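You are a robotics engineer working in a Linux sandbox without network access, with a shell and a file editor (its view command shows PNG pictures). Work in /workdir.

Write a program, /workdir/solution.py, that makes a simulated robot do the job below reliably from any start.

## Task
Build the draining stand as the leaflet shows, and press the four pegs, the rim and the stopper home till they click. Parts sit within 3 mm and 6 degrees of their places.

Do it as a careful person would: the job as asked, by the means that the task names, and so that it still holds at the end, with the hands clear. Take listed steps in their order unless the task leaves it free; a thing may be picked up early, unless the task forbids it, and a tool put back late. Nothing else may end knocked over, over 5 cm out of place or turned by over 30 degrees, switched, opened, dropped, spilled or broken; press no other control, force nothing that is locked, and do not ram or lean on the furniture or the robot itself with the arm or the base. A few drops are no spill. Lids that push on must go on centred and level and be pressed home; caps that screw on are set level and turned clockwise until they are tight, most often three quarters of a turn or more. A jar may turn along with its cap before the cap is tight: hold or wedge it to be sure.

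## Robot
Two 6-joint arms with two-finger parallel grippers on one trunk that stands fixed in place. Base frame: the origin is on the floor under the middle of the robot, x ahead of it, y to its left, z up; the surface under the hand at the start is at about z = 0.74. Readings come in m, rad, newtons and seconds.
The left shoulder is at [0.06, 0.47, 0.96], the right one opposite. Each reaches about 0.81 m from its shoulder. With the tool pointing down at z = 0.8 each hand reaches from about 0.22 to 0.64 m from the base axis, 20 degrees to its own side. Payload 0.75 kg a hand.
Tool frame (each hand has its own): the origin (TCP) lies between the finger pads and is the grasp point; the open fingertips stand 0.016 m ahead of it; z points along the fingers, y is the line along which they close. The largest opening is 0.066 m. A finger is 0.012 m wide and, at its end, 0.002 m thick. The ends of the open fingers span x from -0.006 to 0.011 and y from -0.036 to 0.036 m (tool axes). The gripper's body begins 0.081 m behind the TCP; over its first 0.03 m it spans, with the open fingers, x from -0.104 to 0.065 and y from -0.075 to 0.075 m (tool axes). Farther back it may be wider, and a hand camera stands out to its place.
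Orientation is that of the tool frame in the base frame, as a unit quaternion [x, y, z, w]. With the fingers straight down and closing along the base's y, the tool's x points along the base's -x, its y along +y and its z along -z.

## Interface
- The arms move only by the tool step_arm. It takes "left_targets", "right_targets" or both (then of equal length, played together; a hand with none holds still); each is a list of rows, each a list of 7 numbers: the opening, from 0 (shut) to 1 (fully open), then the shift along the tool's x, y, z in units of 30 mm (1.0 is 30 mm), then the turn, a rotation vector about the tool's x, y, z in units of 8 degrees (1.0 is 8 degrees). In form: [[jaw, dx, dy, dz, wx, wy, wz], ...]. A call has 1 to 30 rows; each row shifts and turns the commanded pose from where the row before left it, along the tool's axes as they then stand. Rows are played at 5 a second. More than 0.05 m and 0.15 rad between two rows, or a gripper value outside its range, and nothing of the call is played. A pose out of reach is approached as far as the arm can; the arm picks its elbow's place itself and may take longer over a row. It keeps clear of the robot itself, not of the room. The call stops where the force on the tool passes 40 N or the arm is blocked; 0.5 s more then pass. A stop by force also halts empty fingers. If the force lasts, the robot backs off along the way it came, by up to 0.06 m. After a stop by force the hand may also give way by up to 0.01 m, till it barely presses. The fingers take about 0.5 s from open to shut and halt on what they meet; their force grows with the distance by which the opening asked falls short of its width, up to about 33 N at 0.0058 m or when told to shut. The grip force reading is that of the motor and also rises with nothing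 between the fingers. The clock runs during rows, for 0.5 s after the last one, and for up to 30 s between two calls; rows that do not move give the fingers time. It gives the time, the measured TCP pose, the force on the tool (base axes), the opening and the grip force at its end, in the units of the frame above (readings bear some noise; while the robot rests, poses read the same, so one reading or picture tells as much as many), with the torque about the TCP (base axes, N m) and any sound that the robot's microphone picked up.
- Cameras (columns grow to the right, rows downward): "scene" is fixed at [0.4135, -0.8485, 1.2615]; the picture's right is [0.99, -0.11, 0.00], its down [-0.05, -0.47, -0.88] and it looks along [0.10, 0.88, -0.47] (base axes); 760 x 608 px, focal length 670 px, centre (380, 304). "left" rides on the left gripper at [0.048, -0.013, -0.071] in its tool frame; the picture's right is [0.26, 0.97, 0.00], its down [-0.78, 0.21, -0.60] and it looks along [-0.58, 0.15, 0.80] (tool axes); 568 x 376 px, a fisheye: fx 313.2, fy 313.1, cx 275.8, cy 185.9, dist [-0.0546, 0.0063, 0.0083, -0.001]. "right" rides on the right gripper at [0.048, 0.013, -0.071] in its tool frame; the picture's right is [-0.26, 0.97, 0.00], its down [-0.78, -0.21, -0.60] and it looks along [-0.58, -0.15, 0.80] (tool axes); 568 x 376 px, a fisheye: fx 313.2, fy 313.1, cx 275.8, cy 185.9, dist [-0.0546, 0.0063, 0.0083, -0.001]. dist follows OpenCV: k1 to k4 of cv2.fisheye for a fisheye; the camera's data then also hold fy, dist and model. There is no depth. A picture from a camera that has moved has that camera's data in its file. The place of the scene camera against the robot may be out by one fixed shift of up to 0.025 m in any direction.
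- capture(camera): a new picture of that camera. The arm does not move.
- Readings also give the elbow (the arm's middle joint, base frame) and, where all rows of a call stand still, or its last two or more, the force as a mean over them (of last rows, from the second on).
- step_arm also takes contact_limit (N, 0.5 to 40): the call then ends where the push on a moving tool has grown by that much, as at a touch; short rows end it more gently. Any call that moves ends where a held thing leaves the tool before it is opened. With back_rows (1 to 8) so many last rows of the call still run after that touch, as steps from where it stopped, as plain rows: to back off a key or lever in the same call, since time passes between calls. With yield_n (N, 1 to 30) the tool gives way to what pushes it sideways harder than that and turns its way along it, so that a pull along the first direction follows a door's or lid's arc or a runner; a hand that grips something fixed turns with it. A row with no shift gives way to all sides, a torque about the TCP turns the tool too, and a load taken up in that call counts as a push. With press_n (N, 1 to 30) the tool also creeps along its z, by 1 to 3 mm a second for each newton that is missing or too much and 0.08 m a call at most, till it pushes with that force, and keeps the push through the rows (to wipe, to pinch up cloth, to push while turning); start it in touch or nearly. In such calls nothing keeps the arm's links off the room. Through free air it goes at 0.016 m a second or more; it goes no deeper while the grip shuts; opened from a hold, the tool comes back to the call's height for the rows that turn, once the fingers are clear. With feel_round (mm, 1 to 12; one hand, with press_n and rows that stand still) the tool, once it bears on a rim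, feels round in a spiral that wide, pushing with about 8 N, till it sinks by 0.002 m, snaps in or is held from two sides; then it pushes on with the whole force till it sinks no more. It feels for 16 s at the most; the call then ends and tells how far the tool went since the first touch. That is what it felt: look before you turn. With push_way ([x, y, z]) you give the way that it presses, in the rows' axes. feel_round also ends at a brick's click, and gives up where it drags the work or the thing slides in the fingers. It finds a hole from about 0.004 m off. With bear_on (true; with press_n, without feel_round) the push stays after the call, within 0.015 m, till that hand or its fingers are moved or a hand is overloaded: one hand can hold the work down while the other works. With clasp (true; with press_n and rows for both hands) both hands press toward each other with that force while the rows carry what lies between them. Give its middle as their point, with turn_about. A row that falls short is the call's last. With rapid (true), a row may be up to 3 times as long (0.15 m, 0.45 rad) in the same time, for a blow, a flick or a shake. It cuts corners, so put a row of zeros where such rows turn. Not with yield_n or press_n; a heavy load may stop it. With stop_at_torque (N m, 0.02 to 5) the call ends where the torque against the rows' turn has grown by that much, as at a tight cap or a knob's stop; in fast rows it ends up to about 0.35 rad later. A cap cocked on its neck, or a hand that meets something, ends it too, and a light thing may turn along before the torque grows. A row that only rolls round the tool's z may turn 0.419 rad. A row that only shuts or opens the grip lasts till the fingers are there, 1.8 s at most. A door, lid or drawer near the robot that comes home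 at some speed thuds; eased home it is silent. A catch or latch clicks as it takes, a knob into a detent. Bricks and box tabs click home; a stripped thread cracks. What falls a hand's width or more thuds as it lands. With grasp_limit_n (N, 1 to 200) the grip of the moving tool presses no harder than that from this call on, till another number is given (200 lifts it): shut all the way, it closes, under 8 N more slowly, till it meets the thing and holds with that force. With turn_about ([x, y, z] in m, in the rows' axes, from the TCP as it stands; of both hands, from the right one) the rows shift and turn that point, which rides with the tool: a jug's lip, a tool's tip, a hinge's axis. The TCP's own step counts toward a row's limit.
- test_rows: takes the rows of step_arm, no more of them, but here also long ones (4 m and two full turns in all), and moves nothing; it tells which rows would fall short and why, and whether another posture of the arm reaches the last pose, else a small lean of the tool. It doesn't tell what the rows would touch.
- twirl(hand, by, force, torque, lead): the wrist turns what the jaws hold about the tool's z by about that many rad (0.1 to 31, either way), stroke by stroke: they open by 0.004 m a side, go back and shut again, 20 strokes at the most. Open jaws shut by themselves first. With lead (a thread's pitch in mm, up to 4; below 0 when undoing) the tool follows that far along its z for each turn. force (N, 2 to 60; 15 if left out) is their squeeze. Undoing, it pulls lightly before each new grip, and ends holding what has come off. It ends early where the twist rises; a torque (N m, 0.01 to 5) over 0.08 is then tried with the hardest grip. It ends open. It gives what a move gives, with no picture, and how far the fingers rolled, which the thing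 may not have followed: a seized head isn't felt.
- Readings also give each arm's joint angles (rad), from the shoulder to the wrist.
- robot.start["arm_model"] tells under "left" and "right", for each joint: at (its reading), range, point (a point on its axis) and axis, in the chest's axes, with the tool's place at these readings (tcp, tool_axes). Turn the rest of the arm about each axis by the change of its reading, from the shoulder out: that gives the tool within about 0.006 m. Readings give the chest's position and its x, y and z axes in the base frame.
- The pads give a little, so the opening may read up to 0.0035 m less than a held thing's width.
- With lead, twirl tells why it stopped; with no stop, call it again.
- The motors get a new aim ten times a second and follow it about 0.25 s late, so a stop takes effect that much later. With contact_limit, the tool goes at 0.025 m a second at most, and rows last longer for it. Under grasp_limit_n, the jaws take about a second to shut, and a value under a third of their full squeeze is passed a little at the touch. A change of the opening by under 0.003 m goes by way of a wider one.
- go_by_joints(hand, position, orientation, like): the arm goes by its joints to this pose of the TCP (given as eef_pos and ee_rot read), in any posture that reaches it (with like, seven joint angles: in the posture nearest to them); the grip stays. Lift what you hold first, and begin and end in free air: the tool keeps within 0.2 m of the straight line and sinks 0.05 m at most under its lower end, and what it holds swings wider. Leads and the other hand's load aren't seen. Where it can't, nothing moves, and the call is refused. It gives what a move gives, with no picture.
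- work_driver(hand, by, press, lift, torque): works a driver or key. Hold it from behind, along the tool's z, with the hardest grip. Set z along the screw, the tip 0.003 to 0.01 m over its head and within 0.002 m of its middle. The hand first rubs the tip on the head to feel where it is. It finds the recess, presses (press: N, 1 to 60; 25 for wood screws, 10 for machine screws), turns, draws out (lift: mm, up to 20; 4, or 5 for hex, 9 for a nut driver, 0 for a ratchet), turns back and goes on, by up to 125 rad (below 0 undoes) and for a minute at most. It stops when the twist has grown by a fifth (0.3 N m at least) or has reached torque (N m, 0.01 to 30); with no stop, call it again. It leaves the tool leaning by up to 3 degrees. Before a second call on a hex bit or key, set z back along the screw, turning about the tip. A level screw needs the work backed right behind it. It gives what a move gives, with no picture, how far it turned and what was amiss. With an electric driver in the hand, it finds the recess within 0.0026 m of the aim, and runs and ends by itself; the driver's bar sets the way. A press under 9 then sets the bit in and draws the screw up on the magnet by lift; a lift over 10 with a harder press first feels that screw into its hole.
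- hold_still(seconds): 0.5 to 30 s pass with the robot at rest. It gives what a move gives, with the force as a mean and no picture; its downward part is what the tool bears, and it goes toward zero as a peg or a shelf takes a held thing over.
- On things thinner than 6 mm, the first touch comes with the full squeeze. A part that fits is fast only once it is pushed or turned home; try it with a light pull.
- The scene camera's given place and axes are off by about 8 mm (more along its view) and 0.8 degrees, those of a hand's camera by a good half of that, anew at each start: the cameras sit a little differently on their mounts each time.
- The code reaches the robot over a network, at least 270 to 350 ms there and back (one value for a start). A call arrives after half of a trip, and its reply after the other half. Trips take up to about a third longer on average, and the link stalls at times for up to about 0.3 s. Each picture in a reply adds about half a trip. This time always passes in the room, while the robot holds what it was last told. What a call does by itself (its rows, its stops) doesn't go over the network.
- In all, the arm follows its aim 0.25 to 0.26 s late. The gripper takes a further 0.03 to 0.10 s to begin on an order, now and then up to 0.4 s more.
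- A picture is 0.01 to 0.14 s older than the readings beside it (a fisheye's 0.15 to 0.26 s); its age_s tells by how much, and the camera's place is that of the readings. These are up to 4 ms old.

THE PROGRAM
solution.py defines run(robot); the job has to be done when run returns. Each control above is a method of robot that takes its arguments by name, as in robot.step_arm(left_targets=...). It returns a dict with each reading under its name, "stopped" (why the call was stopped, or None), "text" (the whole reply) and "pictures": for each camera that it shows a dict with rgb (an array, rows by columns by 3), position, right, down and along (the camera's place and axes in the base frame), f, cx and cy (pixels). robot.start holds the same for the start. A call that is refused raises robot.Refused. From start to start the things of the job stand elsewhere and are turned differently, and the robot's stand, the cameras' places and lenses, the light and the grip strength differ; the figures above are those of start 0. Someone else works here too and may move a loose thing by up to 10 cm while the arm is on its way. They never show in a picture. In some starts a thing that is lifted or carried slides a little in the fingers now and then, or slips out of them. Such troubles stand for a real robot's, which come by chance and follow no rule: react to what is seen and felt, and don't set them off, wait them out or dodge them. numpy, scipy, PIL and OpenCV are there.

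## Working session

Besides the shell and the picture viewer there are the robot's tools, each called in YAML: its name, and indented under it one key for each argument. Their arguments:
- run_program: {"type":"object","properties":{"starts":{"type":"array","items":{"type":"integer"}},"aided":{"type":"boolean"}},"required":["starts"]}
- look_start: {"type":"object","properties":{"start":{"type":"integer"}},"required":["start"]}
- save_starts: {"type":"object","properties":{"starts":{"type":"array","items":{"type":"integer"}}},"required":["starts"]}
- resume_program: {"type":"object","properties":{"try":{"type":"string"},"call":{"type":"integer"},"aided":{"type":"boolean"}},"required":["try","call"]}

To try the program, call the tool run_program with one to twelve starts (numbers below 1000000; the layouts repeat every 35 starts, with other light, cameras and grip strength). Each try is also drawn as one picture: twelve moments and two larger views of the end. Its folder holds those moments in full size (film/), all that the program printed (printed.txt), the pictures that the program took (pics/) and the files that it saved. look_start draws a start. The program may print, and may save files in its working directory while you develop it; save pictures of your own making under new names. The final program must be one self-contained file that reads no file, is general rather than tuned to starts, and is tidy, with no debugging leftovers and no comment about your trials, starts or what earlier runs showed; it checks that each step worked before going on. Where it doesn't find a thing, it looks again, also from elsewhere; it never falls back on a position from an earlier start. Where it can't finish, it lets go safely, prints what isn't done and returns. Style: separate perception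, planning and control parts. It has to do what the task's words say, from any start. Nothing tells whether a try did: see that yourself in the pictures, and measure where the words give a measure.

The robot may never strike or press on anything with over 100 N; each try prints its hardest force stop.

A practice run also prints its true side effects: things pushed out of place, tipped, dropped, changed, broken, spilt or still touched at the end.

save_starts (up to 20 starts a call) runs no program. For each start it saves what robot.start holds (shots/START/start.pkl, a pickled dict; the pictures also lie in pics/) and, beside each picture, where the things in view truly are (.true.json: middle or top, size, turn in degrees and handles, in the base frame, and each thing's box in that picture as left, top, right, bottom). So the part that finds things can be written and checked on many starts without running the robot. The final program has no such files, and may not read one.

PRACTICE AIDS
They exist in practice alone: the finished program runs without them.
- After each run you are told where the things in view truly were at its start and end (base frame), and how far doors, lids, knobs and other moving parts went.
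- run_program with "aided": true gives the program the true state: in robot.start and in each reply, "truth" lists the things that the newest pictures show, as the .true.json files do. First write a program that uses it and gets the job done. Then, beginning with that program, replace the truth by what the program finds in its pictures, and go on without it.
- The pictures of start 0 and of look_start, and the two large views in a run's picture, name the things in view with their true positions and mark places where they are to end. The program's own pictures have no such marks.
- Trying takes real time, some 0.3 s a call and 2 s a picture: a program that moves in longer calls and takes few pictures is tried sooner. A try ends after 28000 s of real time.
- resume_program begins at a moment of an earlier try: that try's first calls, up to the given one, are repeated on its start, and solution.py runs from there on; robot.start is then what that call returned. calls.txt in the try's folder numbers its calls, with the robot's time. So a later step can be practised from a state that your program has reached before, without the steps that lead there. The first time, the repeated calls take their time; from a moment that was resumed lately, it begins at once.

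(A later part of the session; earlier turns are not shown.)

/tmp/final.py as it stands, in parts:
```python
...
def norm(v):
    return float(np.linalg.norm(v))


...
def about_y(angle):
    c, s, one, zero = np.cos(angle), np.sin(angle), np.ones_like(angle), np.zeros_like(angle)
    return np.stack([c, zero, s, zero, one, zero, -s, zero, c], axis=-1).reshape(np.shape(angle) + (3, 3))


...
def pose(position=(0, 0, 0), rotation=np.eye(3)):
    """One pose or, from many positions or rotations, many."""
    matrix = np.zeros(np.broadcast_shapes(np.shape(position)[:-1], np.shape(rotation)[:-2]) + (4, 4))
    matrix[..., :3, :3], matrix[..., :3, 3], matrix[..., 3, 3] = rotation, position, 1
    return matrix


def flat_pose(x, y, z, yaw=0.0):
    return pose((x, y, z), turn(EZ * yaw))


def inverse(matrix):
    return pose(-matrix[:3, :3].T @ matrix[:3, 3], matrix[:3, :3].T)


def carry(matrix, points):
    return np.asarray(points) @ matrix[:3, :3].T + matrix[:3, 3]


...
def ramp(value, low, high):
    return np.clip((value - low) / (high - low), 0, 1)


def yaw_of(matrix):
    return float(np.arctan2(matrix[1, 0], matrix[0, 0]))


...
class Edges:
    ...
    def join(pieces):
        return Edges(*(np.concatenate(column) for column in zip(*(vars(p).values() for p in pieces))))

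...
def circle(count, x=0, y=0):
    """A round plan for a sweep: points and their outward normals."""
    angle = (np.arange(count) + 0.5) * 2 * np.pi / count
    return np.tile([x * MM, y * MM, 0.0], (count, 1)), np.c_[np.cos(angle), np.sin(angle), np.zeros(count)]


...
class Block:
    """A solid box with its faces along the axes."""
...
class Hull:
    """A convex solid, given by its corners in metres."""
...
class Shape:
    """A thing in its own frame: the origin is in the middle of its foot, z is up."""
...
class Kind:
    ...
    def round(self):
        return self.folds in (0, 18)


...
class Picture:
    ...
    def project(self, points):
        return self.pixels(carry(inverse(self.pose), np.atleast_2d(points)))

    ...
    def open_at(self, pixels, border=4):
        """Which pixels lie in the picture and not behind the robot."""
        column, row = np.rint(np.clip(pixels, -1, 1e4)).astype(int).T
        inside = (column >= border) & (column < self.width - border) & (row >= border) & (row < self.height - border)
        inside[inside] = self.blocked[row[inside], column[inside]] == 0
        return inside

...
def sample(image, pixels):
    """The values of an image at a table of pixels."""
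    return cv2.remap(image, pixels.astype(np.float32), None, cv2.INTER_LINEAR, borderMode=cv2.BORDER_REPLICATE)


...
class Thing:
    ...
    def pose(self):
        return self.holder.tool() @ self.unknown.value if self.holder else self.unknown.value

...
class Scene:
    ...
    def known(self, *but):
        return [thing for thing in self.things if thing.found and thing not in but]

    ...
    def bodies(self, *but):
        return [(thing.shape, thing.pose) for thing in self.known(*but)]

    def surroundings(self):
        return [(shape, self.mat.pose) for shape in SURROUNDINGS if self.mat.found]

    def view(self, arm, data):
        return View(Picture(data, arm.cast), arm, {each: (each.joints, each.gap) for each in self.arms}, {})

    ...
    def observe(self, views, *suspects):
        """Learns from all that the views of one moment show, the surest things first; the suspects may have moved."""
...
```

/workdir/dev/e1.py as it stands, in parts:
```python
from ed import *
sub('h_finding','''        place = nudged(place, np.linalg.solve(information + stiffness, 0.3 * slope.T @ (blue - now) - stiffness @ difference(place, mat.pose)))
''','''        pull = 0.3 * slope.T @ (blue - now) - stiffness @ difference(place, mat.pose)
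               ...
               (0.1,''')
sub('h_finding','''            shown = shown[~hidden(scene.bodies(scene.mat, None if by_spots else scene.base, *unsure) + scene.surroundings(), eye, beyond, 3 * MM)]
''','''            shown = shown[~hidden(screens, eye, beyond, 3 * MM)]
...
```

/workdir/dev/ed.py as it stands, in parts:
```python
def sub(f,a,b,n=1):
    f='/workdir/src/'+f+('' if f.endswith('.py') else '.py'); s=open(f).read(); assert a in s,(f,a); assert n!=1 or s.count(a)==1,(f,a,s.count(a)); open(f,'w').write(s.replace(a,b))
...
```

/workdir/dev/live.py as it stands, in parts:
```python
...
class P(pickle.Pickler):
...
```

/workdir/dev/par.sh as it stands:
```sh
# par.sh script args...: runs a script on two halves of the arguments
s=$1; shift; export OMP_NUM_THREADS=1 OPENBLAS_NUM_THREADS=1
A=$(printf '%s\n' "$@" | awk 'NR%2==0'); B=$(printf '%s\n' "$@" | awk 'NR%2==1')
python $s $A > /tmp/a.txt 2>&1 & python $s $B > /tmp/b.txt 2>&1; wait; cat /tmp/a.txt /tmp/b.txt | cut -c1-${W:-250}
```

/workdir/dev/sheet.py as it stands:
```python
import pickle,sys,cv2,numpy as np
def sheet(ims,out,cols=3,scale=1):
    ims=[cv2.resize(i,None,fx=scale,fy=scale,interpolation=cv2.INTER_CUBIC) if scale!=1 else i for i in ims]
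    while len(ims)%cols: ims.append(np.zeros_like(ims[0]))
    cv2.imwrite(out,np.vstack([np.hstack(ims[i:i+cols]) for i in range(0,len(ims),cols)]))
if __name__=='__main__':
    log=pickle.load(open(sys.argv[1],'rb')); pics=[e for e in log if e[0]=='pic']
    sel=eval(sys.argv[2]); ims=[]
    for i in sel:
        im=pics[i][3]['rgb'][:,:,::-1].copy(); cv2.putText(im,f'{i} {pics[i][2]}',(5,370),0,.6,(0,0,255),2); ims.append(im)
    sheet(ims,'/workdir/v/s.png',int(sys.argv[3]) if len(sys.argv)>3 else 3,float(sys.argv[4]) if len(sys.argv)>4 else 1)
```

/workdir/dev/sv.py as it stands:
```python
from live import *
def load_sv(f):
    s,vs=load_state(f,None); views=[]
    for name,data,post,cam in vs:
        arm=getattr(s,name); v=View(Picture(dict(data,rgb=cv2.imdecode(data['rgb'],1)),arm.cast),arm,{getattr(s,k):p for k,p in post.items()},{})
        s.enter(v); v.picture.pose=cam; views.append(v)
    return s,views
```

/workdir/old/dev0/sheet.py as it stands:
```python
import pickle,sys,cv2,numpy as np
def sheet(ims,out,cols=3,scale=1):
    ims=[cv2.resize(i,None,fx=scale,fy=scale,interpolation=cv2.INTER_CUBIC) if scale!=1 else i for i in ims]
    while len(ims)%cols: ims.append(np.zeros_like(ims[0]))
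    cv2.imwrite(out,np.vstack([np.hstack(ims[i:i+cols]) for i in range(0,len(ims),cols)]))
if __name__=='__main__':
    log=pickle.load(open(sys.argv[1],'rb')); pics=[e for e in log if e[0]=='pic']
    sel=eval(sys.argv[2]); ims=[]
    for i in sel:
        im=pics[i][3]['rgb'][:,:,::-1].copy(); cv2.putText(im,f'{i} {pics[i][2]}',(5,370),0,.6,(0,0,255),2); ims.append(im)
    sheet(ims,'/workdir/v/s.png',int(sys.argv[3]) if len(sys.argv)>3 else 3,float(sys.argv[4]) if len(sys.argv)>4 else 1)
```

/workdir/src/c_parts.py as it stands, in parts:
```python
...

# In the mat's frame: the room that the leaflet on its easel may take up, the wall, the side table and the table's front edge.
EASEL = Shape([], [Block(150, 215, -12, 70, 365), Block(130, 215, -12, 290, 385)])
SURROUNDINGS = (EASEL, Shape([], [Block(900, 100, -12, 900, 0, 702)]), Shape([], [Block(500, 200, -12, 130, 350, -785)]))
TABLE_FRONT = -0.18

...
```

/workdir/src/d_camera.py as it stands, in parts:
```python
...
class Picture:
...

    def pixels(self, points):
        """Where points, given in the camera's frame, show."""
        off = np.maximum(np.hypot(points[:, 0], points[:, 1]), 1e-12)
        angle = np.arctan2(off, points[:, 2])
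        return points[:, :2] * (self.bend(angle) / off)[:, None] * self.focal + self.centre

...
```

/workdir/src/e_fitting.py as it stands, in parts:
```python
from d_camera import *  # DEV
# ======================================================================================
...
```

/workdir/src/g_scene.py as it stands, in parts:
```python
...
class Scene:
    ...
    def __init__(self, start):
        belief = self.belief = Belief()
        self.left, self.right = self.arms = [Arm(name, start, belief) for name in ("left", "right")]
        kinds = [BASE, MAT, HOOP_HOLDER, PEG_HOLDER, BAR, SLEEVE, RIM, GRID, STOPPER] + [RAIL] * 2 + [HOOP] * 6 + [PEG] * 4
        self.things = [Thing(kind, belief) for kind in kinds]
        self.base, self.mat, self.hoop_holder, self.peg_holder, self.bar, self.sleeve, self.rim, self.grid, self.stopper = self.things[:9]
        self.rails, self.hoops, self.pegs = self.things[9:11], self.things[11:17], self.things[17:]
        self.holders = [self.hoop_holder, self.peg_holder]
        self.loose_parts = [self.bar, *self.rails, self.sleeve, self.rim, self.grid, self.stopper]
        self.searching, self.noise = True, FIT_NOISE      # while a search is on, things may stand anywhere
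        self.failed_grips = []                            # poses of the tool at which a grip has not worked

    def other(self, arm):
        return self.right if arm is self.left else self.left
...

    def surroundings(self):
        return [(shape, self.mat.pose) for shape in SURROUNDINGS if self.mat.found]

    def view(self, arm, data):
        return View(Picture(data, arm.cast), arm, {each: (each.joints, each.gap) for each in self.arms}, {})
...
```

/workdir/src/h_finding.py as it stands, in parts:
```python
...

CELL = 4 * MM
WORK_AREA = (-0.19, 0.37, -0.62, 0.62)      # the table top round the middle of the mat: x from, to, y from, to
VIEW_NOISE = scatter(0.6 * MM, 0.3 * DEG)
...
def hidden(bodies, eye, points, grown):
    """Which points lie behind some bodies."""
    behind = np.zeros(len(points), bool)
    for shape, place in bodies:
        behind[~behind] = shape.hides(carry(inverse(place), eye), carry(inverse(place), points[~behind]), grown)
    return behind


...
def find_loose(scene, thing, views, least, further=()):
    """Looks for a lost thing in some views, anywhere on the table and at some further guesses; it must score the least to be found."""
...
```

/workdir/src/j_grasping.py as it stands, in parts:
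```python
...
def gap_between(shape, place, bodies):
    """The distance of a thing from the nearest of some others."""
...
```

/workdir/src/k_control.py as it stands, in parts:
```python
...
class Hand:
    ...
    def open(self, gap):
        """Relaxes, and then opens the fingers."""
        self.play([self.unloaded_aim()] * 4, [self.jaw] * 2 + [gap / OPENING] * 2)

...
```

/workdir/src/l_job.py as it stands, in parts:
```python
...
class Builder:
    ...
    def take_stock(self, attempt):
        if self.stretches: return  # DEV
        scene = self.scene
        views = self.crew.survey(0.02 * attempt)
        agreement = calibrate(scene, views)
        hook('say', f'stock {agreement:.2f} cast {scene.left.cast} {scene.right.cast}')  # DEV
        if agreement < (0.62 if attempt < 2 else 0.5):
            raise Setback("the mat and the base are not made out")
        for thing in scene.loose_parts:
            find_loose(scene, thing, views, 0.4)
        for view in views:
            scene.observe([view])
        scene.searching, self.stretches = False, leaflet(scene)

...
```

View /workdir/v/s.png

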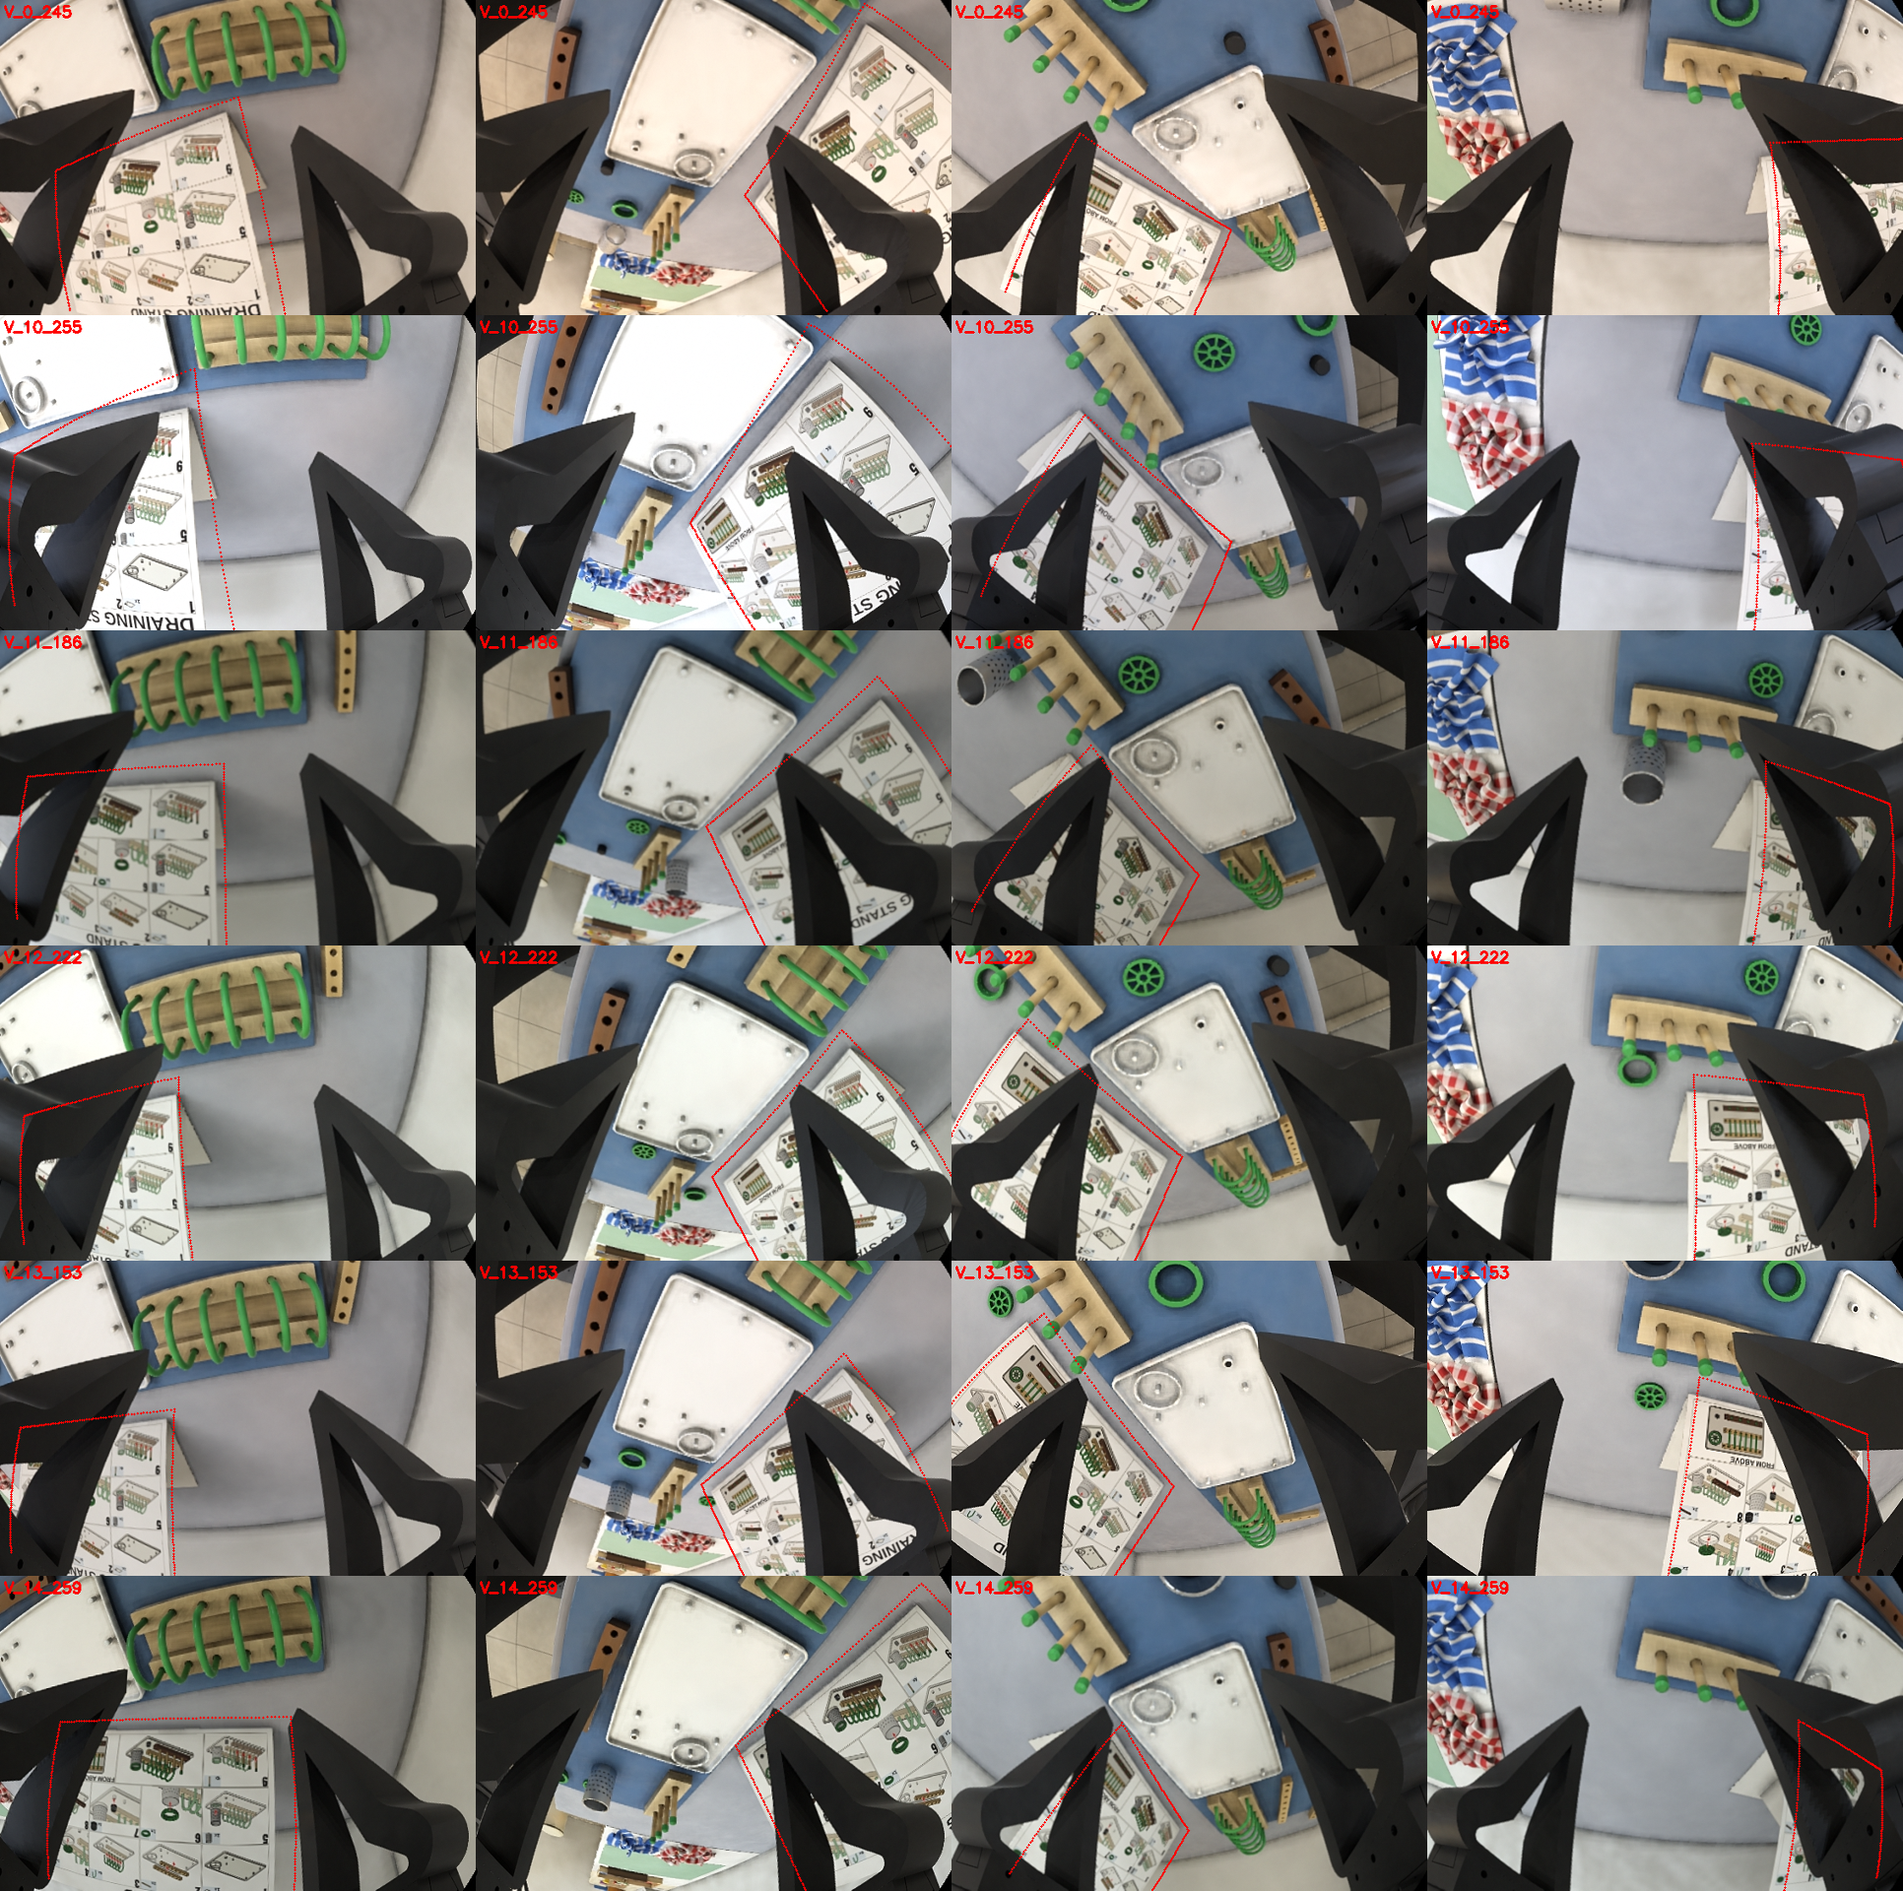

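```bash
cd /workdir/dev; cat > t_fe.py <<'E'
from sv import *
from sheet import sheet
W,D,H=215,154,267
def print_map(p):
    shade=np.log(p.smooth.mean(axis=2)+12)
    return ramp(cv2.morphologyEx(shade,cv2.MORPH_BLACKHAT,np.ones((7,7))),0.05,0.15).astype(np.float32)
def find_easel(scene,views):
    stands=scene.mat.pose@np.array([flat_pose(x*MM,0,-12*MM,yaw*DEG) for x in range(190,271,6) for yaw in range(-10,11,2)])
    ys,ups=np.arange(-390,391,5),np.r_[-18:31:5,42:140:16]
    local=np.stack(np.broadcast_arrays(np.where(ups>0,ups*0.5,ups)[:,None],ys,np.maximum(ups,0)[:,None]*0.866),axis=-1)*MM
    points=(local.reshape(-1,3)@np.swapaxes(stands[:,:3,:3],1,2)+stands[:,None,:3,3]).reshape(-1,3)
    total,count=0,1
    for v in views:
        p=v.picture; eye=p.pose[:3,3]
        pixels=p.project(points); shown=p.open_at(pixels)&(np.linalg.norm(points-eye,axis=1)<0.55)
        shown[shown]=~hidden(scene.bodies(),eye,points[shown],3*MM)
        total,count=total+shown*(sample(print_map(p),pixels.reshape(len(stands),-1,2)).ravel()-TH),count+shown
    ev=(total/count).reshape(len(stands),len(ups),len(ys))
    window=np.abs(ys[:,None]-ys[np.abs(ys)<150])
    inside,beside=(window<=W)*1.0,(window>W)*(window<W+25)*1.0
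    scores=ev[:,ups>-5].sum(axis=1)@(inside-K*beside)-K*ev[:,ups<-5].sum(axis=1)@inside
    k,i=np.unravel_index(np.argmax(scores),scores.shape)
    return stands[k]@pose(ys[np.abs(ys)<150][i]*MM*EY),scores.max()
TH,K=0.12,3
ims=[]
for f in sys.argv[1:]:
    s,views=load_sv(f); t0=time.process_time(); pl,sc=find_easel(s,views); loc=inverse(s.mat.pose)@pl
    print(f,(loc[:2,3]*1e3).round(),round(yaw_of(loc)/DEG),round(sc),round(time.process_time()-t0,1))
    for v in (views[4],views[1],views[9],views[12]):
        im=np.ascontiguousarray(v.picture.rgb[:,:,::-1]); cs=carry(pl,np.array([(D,W,H),(0,W,0),(0,-W,0),(D,-W,H)])*MM)
        im=(im*(1-print_map(v.picture)[...,None])+np.array([255,0,0])*print_map(v.picture)[...,None]).astype(np.uint8)
        for a,b in zip(cs,cs[1:]):
            for p in v.picture.project(np.linspace(a,b,70)):
                if abs(p).max()<2000: cv2.circle(im,(int(p[0]),int(p[1])),1,(0,0,255),-1)
        cv2.putText(im,f[5:-4],(5,20),0,.6,(0,0,255),2); ims.append(im)
sheet(ims,'/workdir/v/s.png',4,0.85)
E
ls /tmp/V_* | wc -l; python t_fe.py /tmp/V_{0,10,11,13,14,2}_*
```

```text
20
/tmp/V_0_245.pkl [213.  39.] 10 203 5.2
/tmp/V_10_255.pkl [192. -60.] 2 217 5.6
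/tmp/V_11_186.pkl [222.  59.] -8 218 4.9
/tmp/V_13_153.pkl [214. -45.] 0 249 5.2
/tmp/V_14_259.pkl [213. 124.] -8 247 4.9
/tmp/V_2_247.pkl [199. 100.] 2 222 5.0
```

View /workdir/v/s.png

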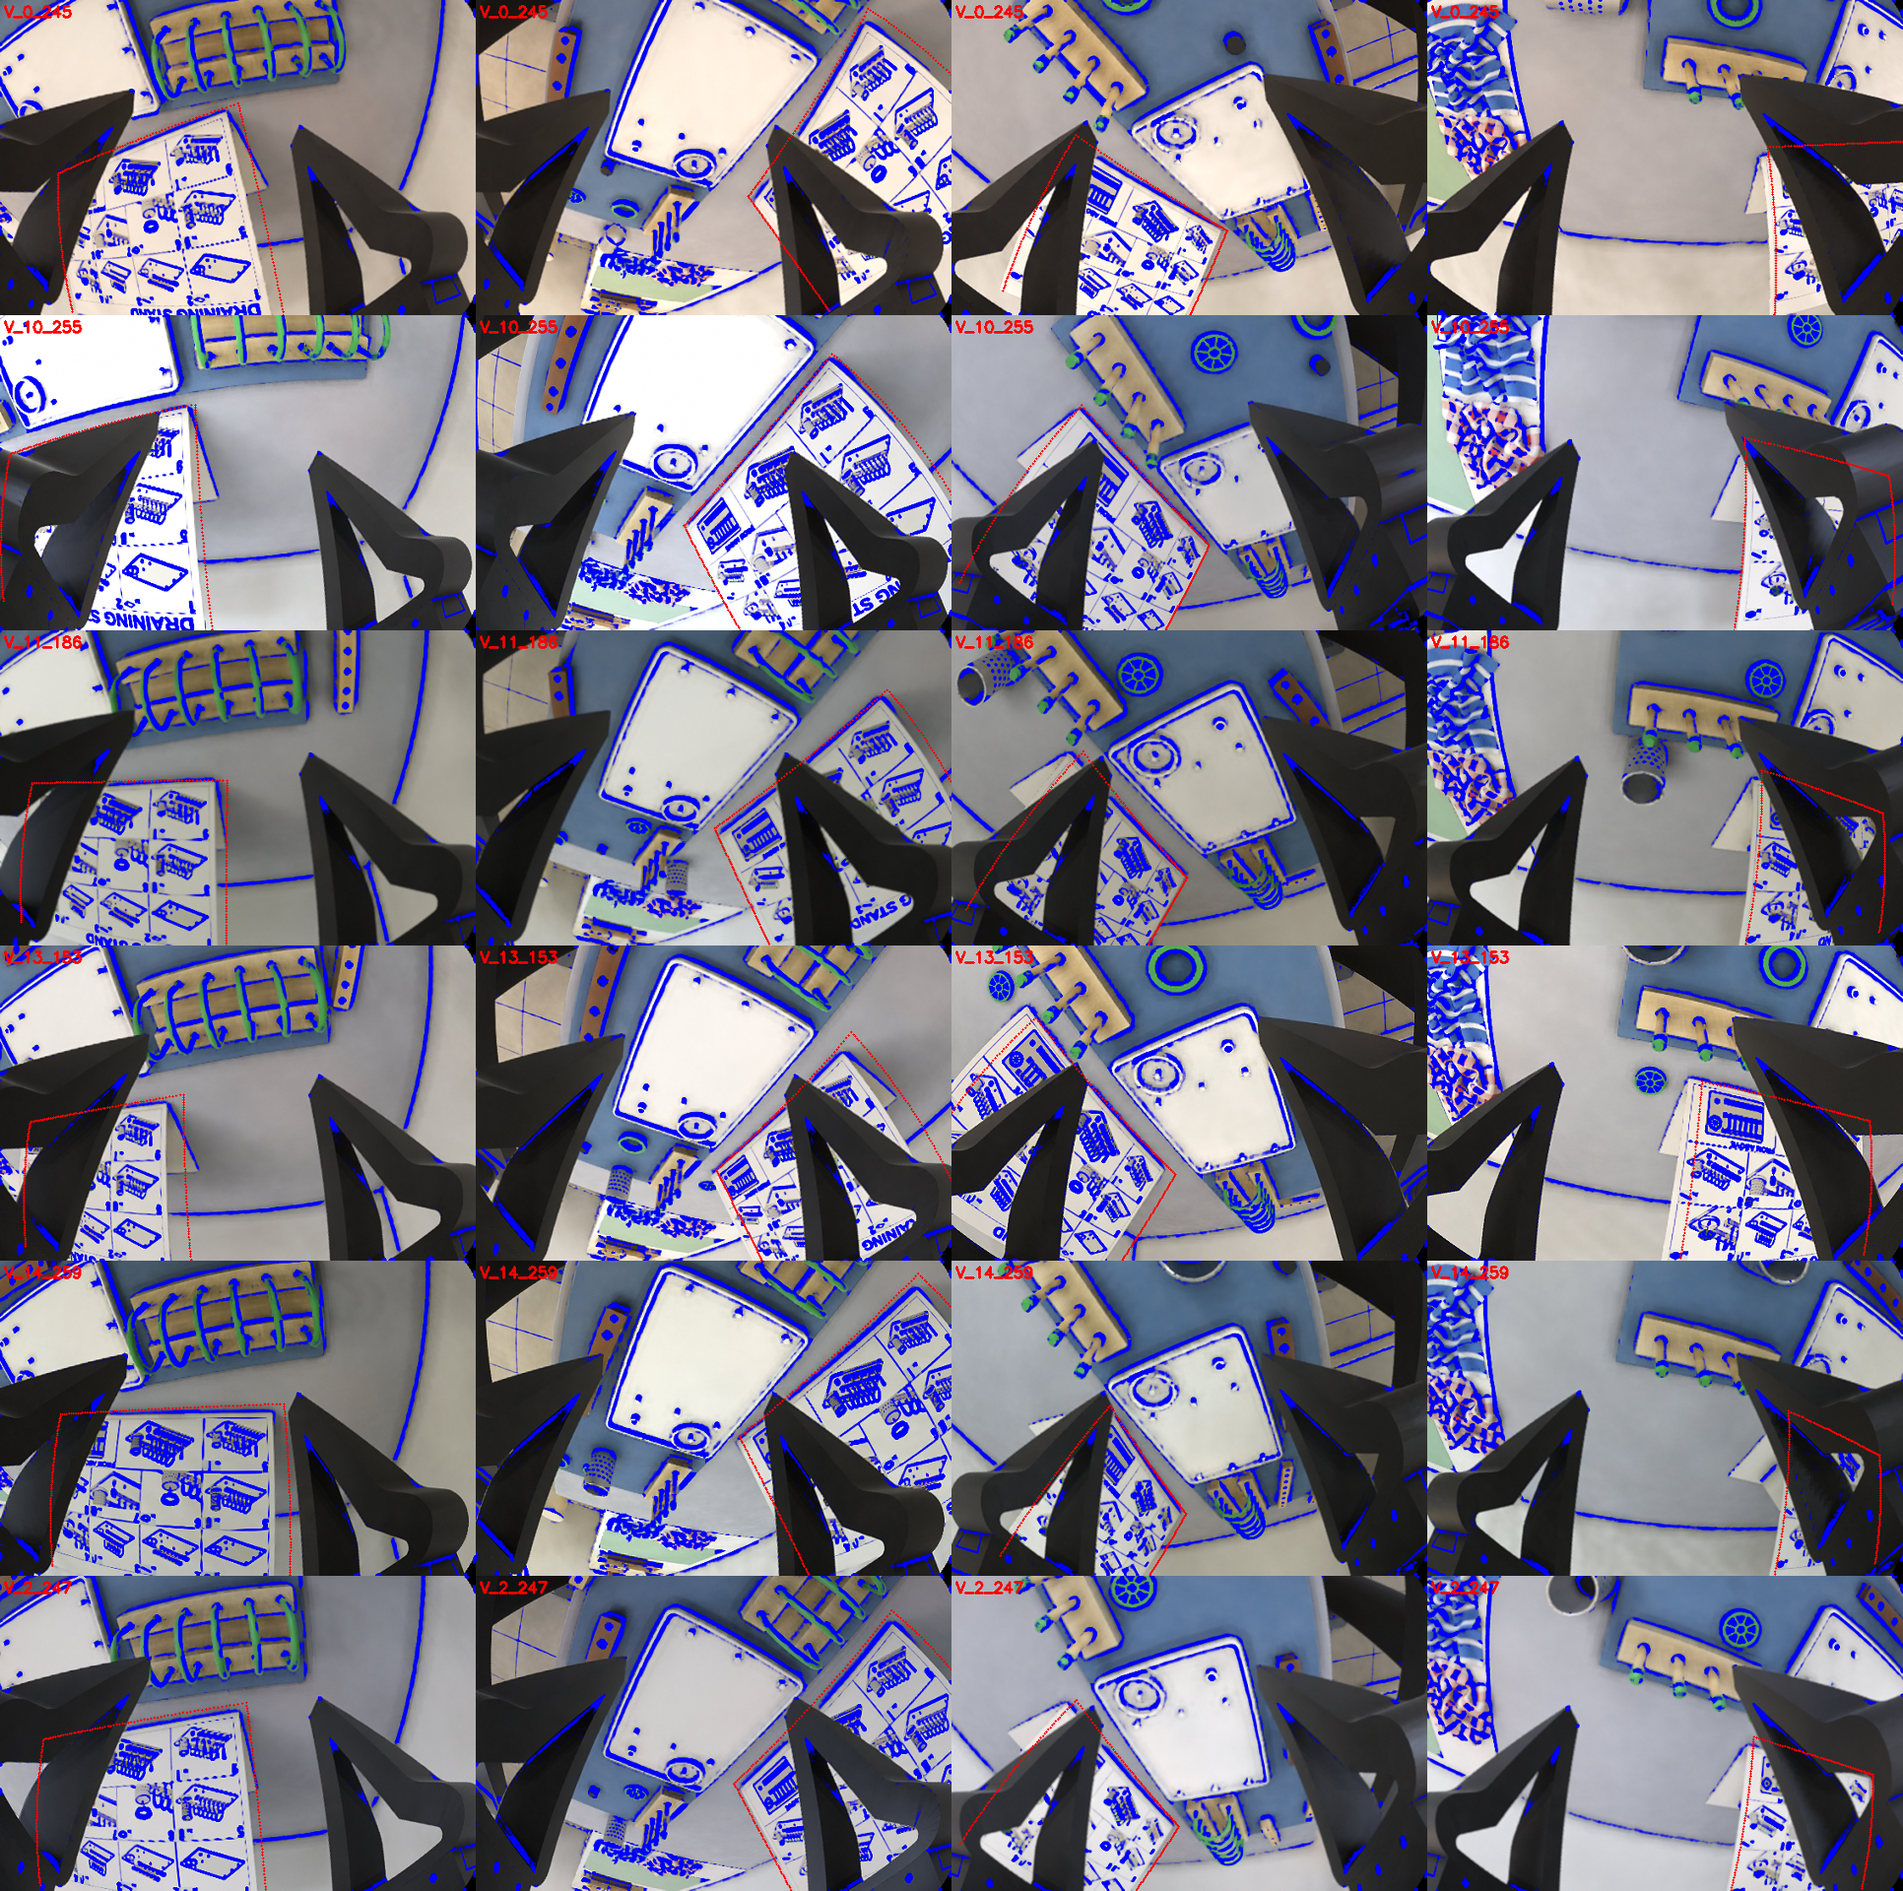

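```bash
cd /workdir/dev; cat ed.py; grep -n "EASEL\|SURROUNDINGS\|surroundings" ../src/*.py | cut -c1-200; cat > e8.py <<'E'
from ed import *
sub('c_parts','''# In the mat's frame: the room that the leaflet on its easel may take up, the wall, the side table and the table's front edge.
EASEL = Shape([], [Block(150, 215, -12, 70, 365), Block(130, 215, -12, 290, 385)])
SURROUNDINGS = (EASEL, Shape([], [Block(900, 100, -12, 900, 0, 702)]), Shape([], [Block(500, 200, -12, 130, 350, -785)]))
''','''# The leaflet's easel, from the middle of its front edge: the sheet's half width and lean, and its room with some to spare.
SHEET_HALF, SHEET_LEAN = 215, 30 * DEG
EASEL = Shape([], [Hull(np.array([(x, y, z) for x, z in ((0, 0), (90, 290), (200, 290), (200, 0)) for y in (-235, 218)]) * MM)])

# In the mat's frame: the wall, the side table and the table's front edge.
SURROUNDINGS = (Shape([], [Block(900, 100, -12, 900, 0, 702)]), Shape([], [Block(500, 200, -12, 130, 350, -785)]))
''')
sub('d_camera','''    def pixels(self, points):''','''    def ink(self):
        """How well each pixel fits a fine dark line on a brighter ground."""
        return ramp(cv2.morphologyEx(np.log(self.smooth.mean(axis=2) + 12), cv2.MORPH_BLACKHAT, np.ones((7, 7))), 0.05, 0.15)

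    def pixels(self, points):''')
sub('g_scene','''        self.failed_grips = []                            # poses of the tool at which a grip has not worked
''','''        self.failed_grips = []                            # poses of the tool at which a grip has not worked
        self.furnishings = []                             # what stands round the kit, as shapes with their poses
''')
sub('g_scene','''    def surroundings(self):
        return [(shape, self.mat.pose) for shape in SURROUNDINGS if self.mat.found]

''','')
sub('h_finding','''CELL = 4 * MM
''','''def find_easel(scene, views):
    """The pose of the easel behind the mat: where its sheet takes in the most print, with blank table before and beside it."""
    lines = scene.mat.pose @ np.array([flat_pose(x * MM, 0, TABLE_TOP - MAT_TOP, yaw * DEG)
                                       for x in range(184, 271, 6) for yaw in range(-12, 13, 2)])
    across, up = np.arange(-410, 411, 5), np.r_[-18:31:5, 42:140:16]
    rows = np.where(up[:, None] > 0, about_y(SHEET_LEAN)[:, 2], EX) * up[:, None]
    grid = (rows[:, None] + np.outer(across, EY)).reshape(-1, 3) * MM
    points, total, count = np.vstack([carry(line, grid) for line in lines]), 0, 1
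    for picture in (view.picture for view in views):
        eye, pixels = picture.pose[:3, 3], picture.project(points)
        shown = picture.open_at(pixels) & (np.linalg.norm(points - eye, axis=1) < 0.55)
        shown[shown] = ~hidden(scene.bodies(), eye, points[shown], 3 * MM)
        total, count = total + shown * (sample(picture.ink(), pixels.reshape(len(lines), -1, 2)).ravel() - 0.12), count + shown
    printed, middles = (total / count).reshape(len(lines), len(up), -1), across[np.abs(across) < 170]
    beyond = np.abs(across[:, None] - middles) - SHEET_HALF
    inside, beside = 1.0 * (beyond <= 0), 3.0 * (beyond > 0) * (beyond < 25)
    scores = printed[:, up > -5].sum(axis=1) @ (inside - beside) - 3 * printed[:, up < -5].sum(axis=1) @ inside
    line, middle = np.unravel_index(np.argmax(scores), scores.shape)
    return lines[line] @ pose(middles[middle] * MM * EY)


def find_surroundings(scene, views):
    scene.surroundings = [(EASEL, find_easel(scene, views))] + [(shape, scene.mat.pose) for shape in SURROUNDINGS]


CELL = 4 * MM
''')
sub('g_scene','self.furnishings = []                             #','self.surroundings = []                            #')
sub('l_job','''        for thing in scene.loose_parts:
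            find_loose''','''        find_surroundings(scene, views)
        for thing in scene.loose_parts:
            find_loose''')
E
cp -r ../src ../old/src_026; python e8.py; sed -i 's/scene\.surroundings()/scene.surroundings/g' ../src/*.py; grep -n "surroundings" ../src/*.py *.py | cut -c1-200; cat /tmp/cache.txt | wc -l;  ls /tmp/V_* | wc -l
```

```text
def sub(f,a,b,n=1):
    f='/workdir/src/'+f+('' if f.endswith('.py') else '.py'); s=open(f).read(); assert a in s,(f,a); assert n!=1 or s.count(a)==1,(f,a,s.count(a)); open(f,'w').write(s.replace(a,b))
def between(f,a,b,new):
    f='/workdir/src/'+f+('' if f.endswith('.py') else '.py'); s=open(f).read(); i=s.index(a); k=s.index(b,i+1) if b else len(s); open(f,'w').write(s[:i]+new+s[k:])
../src/c_parts.py:193:EASEL = Shape([], [Block(150, 215, -12, 70, 365), Block(130, 215, -12, 290, 385)])
../src/c_parts.py:194:SURROUNDINGS = (EASEL, Shape([], [Block(900, 100, -12, 900, 0, 702)]), Shape([], [Block(500, 200, -12, 130, 350, -785)]))
../src/g_scene.py:353:    def surroundings(self):
../src/g_scene.py:354:        return [(shape, self.mat.pose) for shape in SURROUNDINGS if self.mat.found]
../src/h_finding.py:117:        screens = scene.bodies(scene.mat, None if by_spots else scene.base, *unsure) + scene.surroundings()
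../src/h_finding.py:209:    alike = [body for body in scene.bodies() if body[0].colours & shape.colours] + scene.surroundings()
../src/i_planning.py:62:        self.obstacles = scene.bodies(held, *ignore) + scene.surroundings()
../src/j_grasping.py:288:    bodies = scene.bodies(thing, scene.mat) + scene.surroundings() + lanes(scene, np.zeros(3))
../src/g_scene.py:284:        self.surroundings = []                            # what stands round the kit, as shapes with their poses
../src/h_finding.py:124:def find_surroundings(scene, views):
../src/h_finding.py:125:    scene.surroundings = [(EASEL, find_easel(scene, views))] + [(shape, scene.mat.pose) for shape in SURROUNDINGS]
../src/h_finding.py:142:        screens = scene.bodies(scene.mat, None if by_spots else scene.base, *unsure) + scene.surroundings
../src/h_finding.py:234:    alike = [body for body in scene.bodies() if body[0].colours & shape.colours] + scene.surroundings
../src/i_planning.py:62:        self.obstacles = scene.bodies(held, *ignore) + scene.surroundings
../src/j_grasping.py:288:    bodies = scene.bodies(thing, scene.mat) + scene.surroundings + lanes(scene, np.zeros(3))
../src/l_job.py:376:        find_surroundings(scene, views)
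e1.py:18:sub('h_finding','''            shown = shown[~hidden(scene.bodies(scene.mat, None if by_spots else scene.base, *unsure) + scene.surroundings(), eye, beyond, 3 * MM)]
e1.py:23:        screens = scene.bodies(scene.mat, None if by_spots else scene.base, *unsure) + scene.surroundings()
e2.py:98:''','''        self.obstacles += scene.surroundings()
e2.py:100:sub('g_scene','''    def view(self, arm, data):''','''    def surroundings(self):
e2.py:104:sub('h_finding','+ [(EASEL, scene.mat.pose)]:','+ scene.surroundings():')
e2.py:105:sub('j_grasping','+ [(EASEL, mat)] +','+ scene.surroundings() +')
e4.py:44:    alike = [body for body in scene.bodies() if body[0].colours & shape.colours] + scene.surroundings()
e4.py:131:sub('h_finding','''            for shape, place in scene.bodies(scene.mat, None if by_spots else scene.base, *unsure) + scene.surroundings():
e4.py:134:''','''            shown = shown[~hidden(scene.bodies(scene.mat, None if by_spots else scene.base, *unsure) + scene.surroundings(), eye, beyond, 3 * MM)]
e8.py:21:sub('g_scene','''    def surroundings(self):
e8.py:47:def find_surroundings(scene, views):
e8.py:48:    scene.surroundings = [(EASEL, find_easel(scene, views))] + [(shape, scene.mat.pose) for shape in SURROUNDINGS]
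e8.py:53:sub('g_scene','self.furnishings = []                             #','self.surroundings = []                            #')
e8.py:55:            find_loose''','''        find_surroundings(scene, views)
t_247.py:27:    for sh,pl in s.surroundings()[:1]:
0
34
```

```bash
cd /workdir/dev; sleep 20; cat > t_fe2.py <<'E'
from sv import *
from sheet import sheet
import json
W,D,H=215,154,267
for f in sys.argv[1:]:
    s,views=load_sv(f); t0=time.process_time(); s.surroundings=[]; find_surroundings(s,views); pl=s.surroundings[0][1]; loc=inverse(s.mat.pose)@pl
    L=int(f.split('_')[1]); sc={}
    HOOKS[:]=[lambda name,*a: sc.__setitem__(a[1],a[2]) if name=='found' else None]
    for t in s.loose_parts: find_loose(s,t,views,0.4)
    for v in views: s.observe([v])
    s.searching=False
    print(L,f.split('_')[2][:-4],(loc[:2,3]*1e3).round(),round(yaw_of(loc)/DEG),' '.join(f'{t.kind.name[:3]}{v:.2f}' for t,v in sc.items()),'gap',[(t.kind.name,round(g*1e3)) for t in s.known(s.mat) if (g:=gap_between(t.shape,t.pose,s.surroundings[:1]))<0.05],flush=True)
    P(open(f'/tmp/S_L{L:02d}x.pkl','wb')).dump(s)
    ims=[]
    for v in (views[4],views[12]):
        im=np.ascontiguousarray(v.picture.rgb[:,:,::-1]); cs=carry(pl,np.array([(D,218,H),(0,218,0),(0,-235,0),(D,-235,H)])*MM)
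        for a,b in zip(cs,cs[1:]):
            for p in v.picture.project(np.linspace(a,b,70)):
                if abs(p).max()<2000: cv2.circle(im,(int(p[0]),int(p[1])),2,(0,0,255),-1)
        im=im[40:,:380] if v is views[4] else im[40:,188:]
        im=im.copy(); cv2.putText(im,str(L),(5,25),0,1,(0,0,255),2); ims.append(im)
    cv2.imwrite(f'/tmp/E_{L:02d}.png',np.hstack(ims))
E
ls /tmp/V_* | wc -l; timeout 550 bash par.sh t_fe2.py /tmp/V_*
```

```text
35
10 255 [192. -60.] 2 peg0.75 rai0.93 rai0.92 sle0.71 rim0.82 gri0.88 sto0.83 gap [('base', 43)]
12 222 [214.   5.] 4 peg0.80 rai0.94 rai0.88 sle0.76 rim0.75 gri0.90 sto0.92 gap []
14 259 [213. 124.] -8 peg0.78 rai0.94 rai0.93 sle0.81 rim0.84 gri0.94 sto0.93 gap [('base', 37)]
16 156 [225.  15.] 4 peg0.90 rai0.84 rai0.88 sle0.73 rim0.82 gri0.88 sto0.93 gap [('stopper', 39)]
18 228 [201.  15.] 4 peg0.77 rai0.95 rai0.87 sle0.76 rim0.78 gri0.89 sto0.92 gap [('base', 49)]
1 176 [201. -70.] 4 peg0.86 rai0.95 rai0.84 sle0.83 rim0.81 gri0.85 sto0.96 gap [('base', 45)]
21 161 [228.  54.] -8 peg0.81 rai0.91 rai0.80 sle0.81 rim0.80 gri0.87 sto0.92 gap []
23 233 [200.  25.] 4 peg0.72 rai0.91 rai0.82 sle0.78 rim0.77 gri0.72 sto0.94 gap [('base', 49), ('grid', 43)]
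25 235 [212. 150.] -4 peg0.80 rai0.92 rai0.92 sle0.80 rim0.72 gri0.76 sto0.90 gap []
27 237 [196. -70.] 0 peg0.82 rai0.93 rai0.84 sle0.53 rim0.82 gri0.92 sto0.82 gap []
29 274 [220. -40.] -8 peg0.81 rai0.94 rai0.93 sle0.85 rim0.88 gri0.79 sto0.83 gap [('base', 34)]
30 240 [230.  10.] 12 peg0.86 rai0.93 rai0.83 sle0.81 rim0.81 gri0.90 sto0.96 gap []
32 242 [225. -35.] 8 peg0.72 rai0.95 rai0.80 sle0.68 rim0.81 gri0.89 sto0.59 gap []
34 244 [210.  75.] -6 peg0.80 rai0.94 rai0.93 sle0.79 rim0.84 gri0.76 sto0.96 gap [('base', 45)]
4 249 [213. -45.] 6 peg0.78 rai0.94 rai0.89 sle0.71 rim0.77 gri0.85 sto0.94 gap [('sleeve', 32)]
6 251 [202.  10.] 0 peg0.82 rai0.92 rai0.84 sle0.63 rim0.83 gri0.90 sto0.96 gap [('sleeve', 14)]
8 183 [202.  50.] 0 peg0.83 rai0.93 rai0.91 sle0.74 rim0.82 gri0.90 sto0.88 gap []
0 245 [213.  39.] 10 peg0.80 rai0.95 rai0.91 sle0.63 rim0.84 gri0.91 sto0.87 gap []
11 186 [222.  59.] -8 peg0.82 rai0.91 rai0.80 sle0.71 rim0.81 gri0.88 sto0.92 gap []
13 153 [214. -45.] 0 peg0.78 rai0.90 rai0.89 sle0.80 rim0.88 gri0.81 sto0.95 gap [('grid', 35)]
15 260 [203.  20.] -2 peg0.86 rai0.94 rai0.94 sle0.73 rim0.87 gri0.89 sto0.95 gap []
17 157 [190.  10.] 0 peg0.83 rai0.95 rai0.93 sle0.80 rim0.81 gri0.75 sto0.95 gap [('base', 48)]
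19 229 [ 202. -103.] 10 peg0.85 rai0.96 rai0.94 sle0.82 rim0.83 gri0.86 sto0.96 gap [('base', 21)]
20 265 [220.  60.] 6 peg0.76 rai0.95 rai0.90 sle0.78 rim0.86 gri0.70 sto0.91 gap []
22 232 [212.  20.] 6 peg0.77 rai0.93 rai0.89 sle0.64 rim0.73 gri0.92 sto0.91 gap []
24 269 [199. -90.] -2 peg0.78 rai0.89 rai0.83 sle0.78 rim0.85 gri0.75 sto0.90 gap []
26 236 [211.  95.] -2 peg0.85 rai0.95 rai0.84 sle0.85 rim0.89 gri0.78 sto0.87 gap []
28 168 [214.  50.] 0 peg0.80 rai0.87 rai0.80 sle0.77 rim0.79 gri0.88 sto0.82 gap []
2 247 [199. 100.] 2 peg0.79 rai0.92 rai0.83 sle0.79 rim0.84 gri0.89 sto0.46 gap []
31 241 [215.  50.] -8 peg0.78 rai0.94 rai0.87 sle0.90 rim0.87 gri0.80 sto0.86 gap [('base', 47)]
33 173 [209.  20.] -2 peg0.79 rai0.86 rai0.84 sle0.59 rim0.85 gri0.91 sto0.95 gap [('sleeve', 41)]
3 178 [202.  80.] 4 peg0.82 rai0.80 rai0.73 sle0.83 rim0.84 gri0.86 sto0.89 gap []
5 180 [218.  74.] -8 peg0.78 rai0.93 rai0.89 sle0.82 rim0.84 gri0.87 sto0.88 gap [('base', 46)]
7 252 [227. 108.] -10 peg0.84 rai0.92 rai0.82 sle0.72 rim0.87 gri0.84 sto0.92 gap [('base', 42)]
9 254 [214. -40.] 0 peg0.77 rai0.90 rai0.90 sle0.76 rim0.79 gri0.81 sto0.89 gap []
```

```bash
cd /workdir/dev; python - <<'E'
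import cv2,glob
from sheet import sheet
sheet([cv2.imread(f) for f in sorted(glob.glob('/tmp/E_*.png'))],'/workdir/v/s.png',5,0.5)
E
(W=420 bash par.sh t7.py $(ls /tmp/S_L*x.pkl | sed 's/.*S_//; s/.pkl//') > /tmp/plan_new.txt 2>&1 &); echo started
```

```text
started
```

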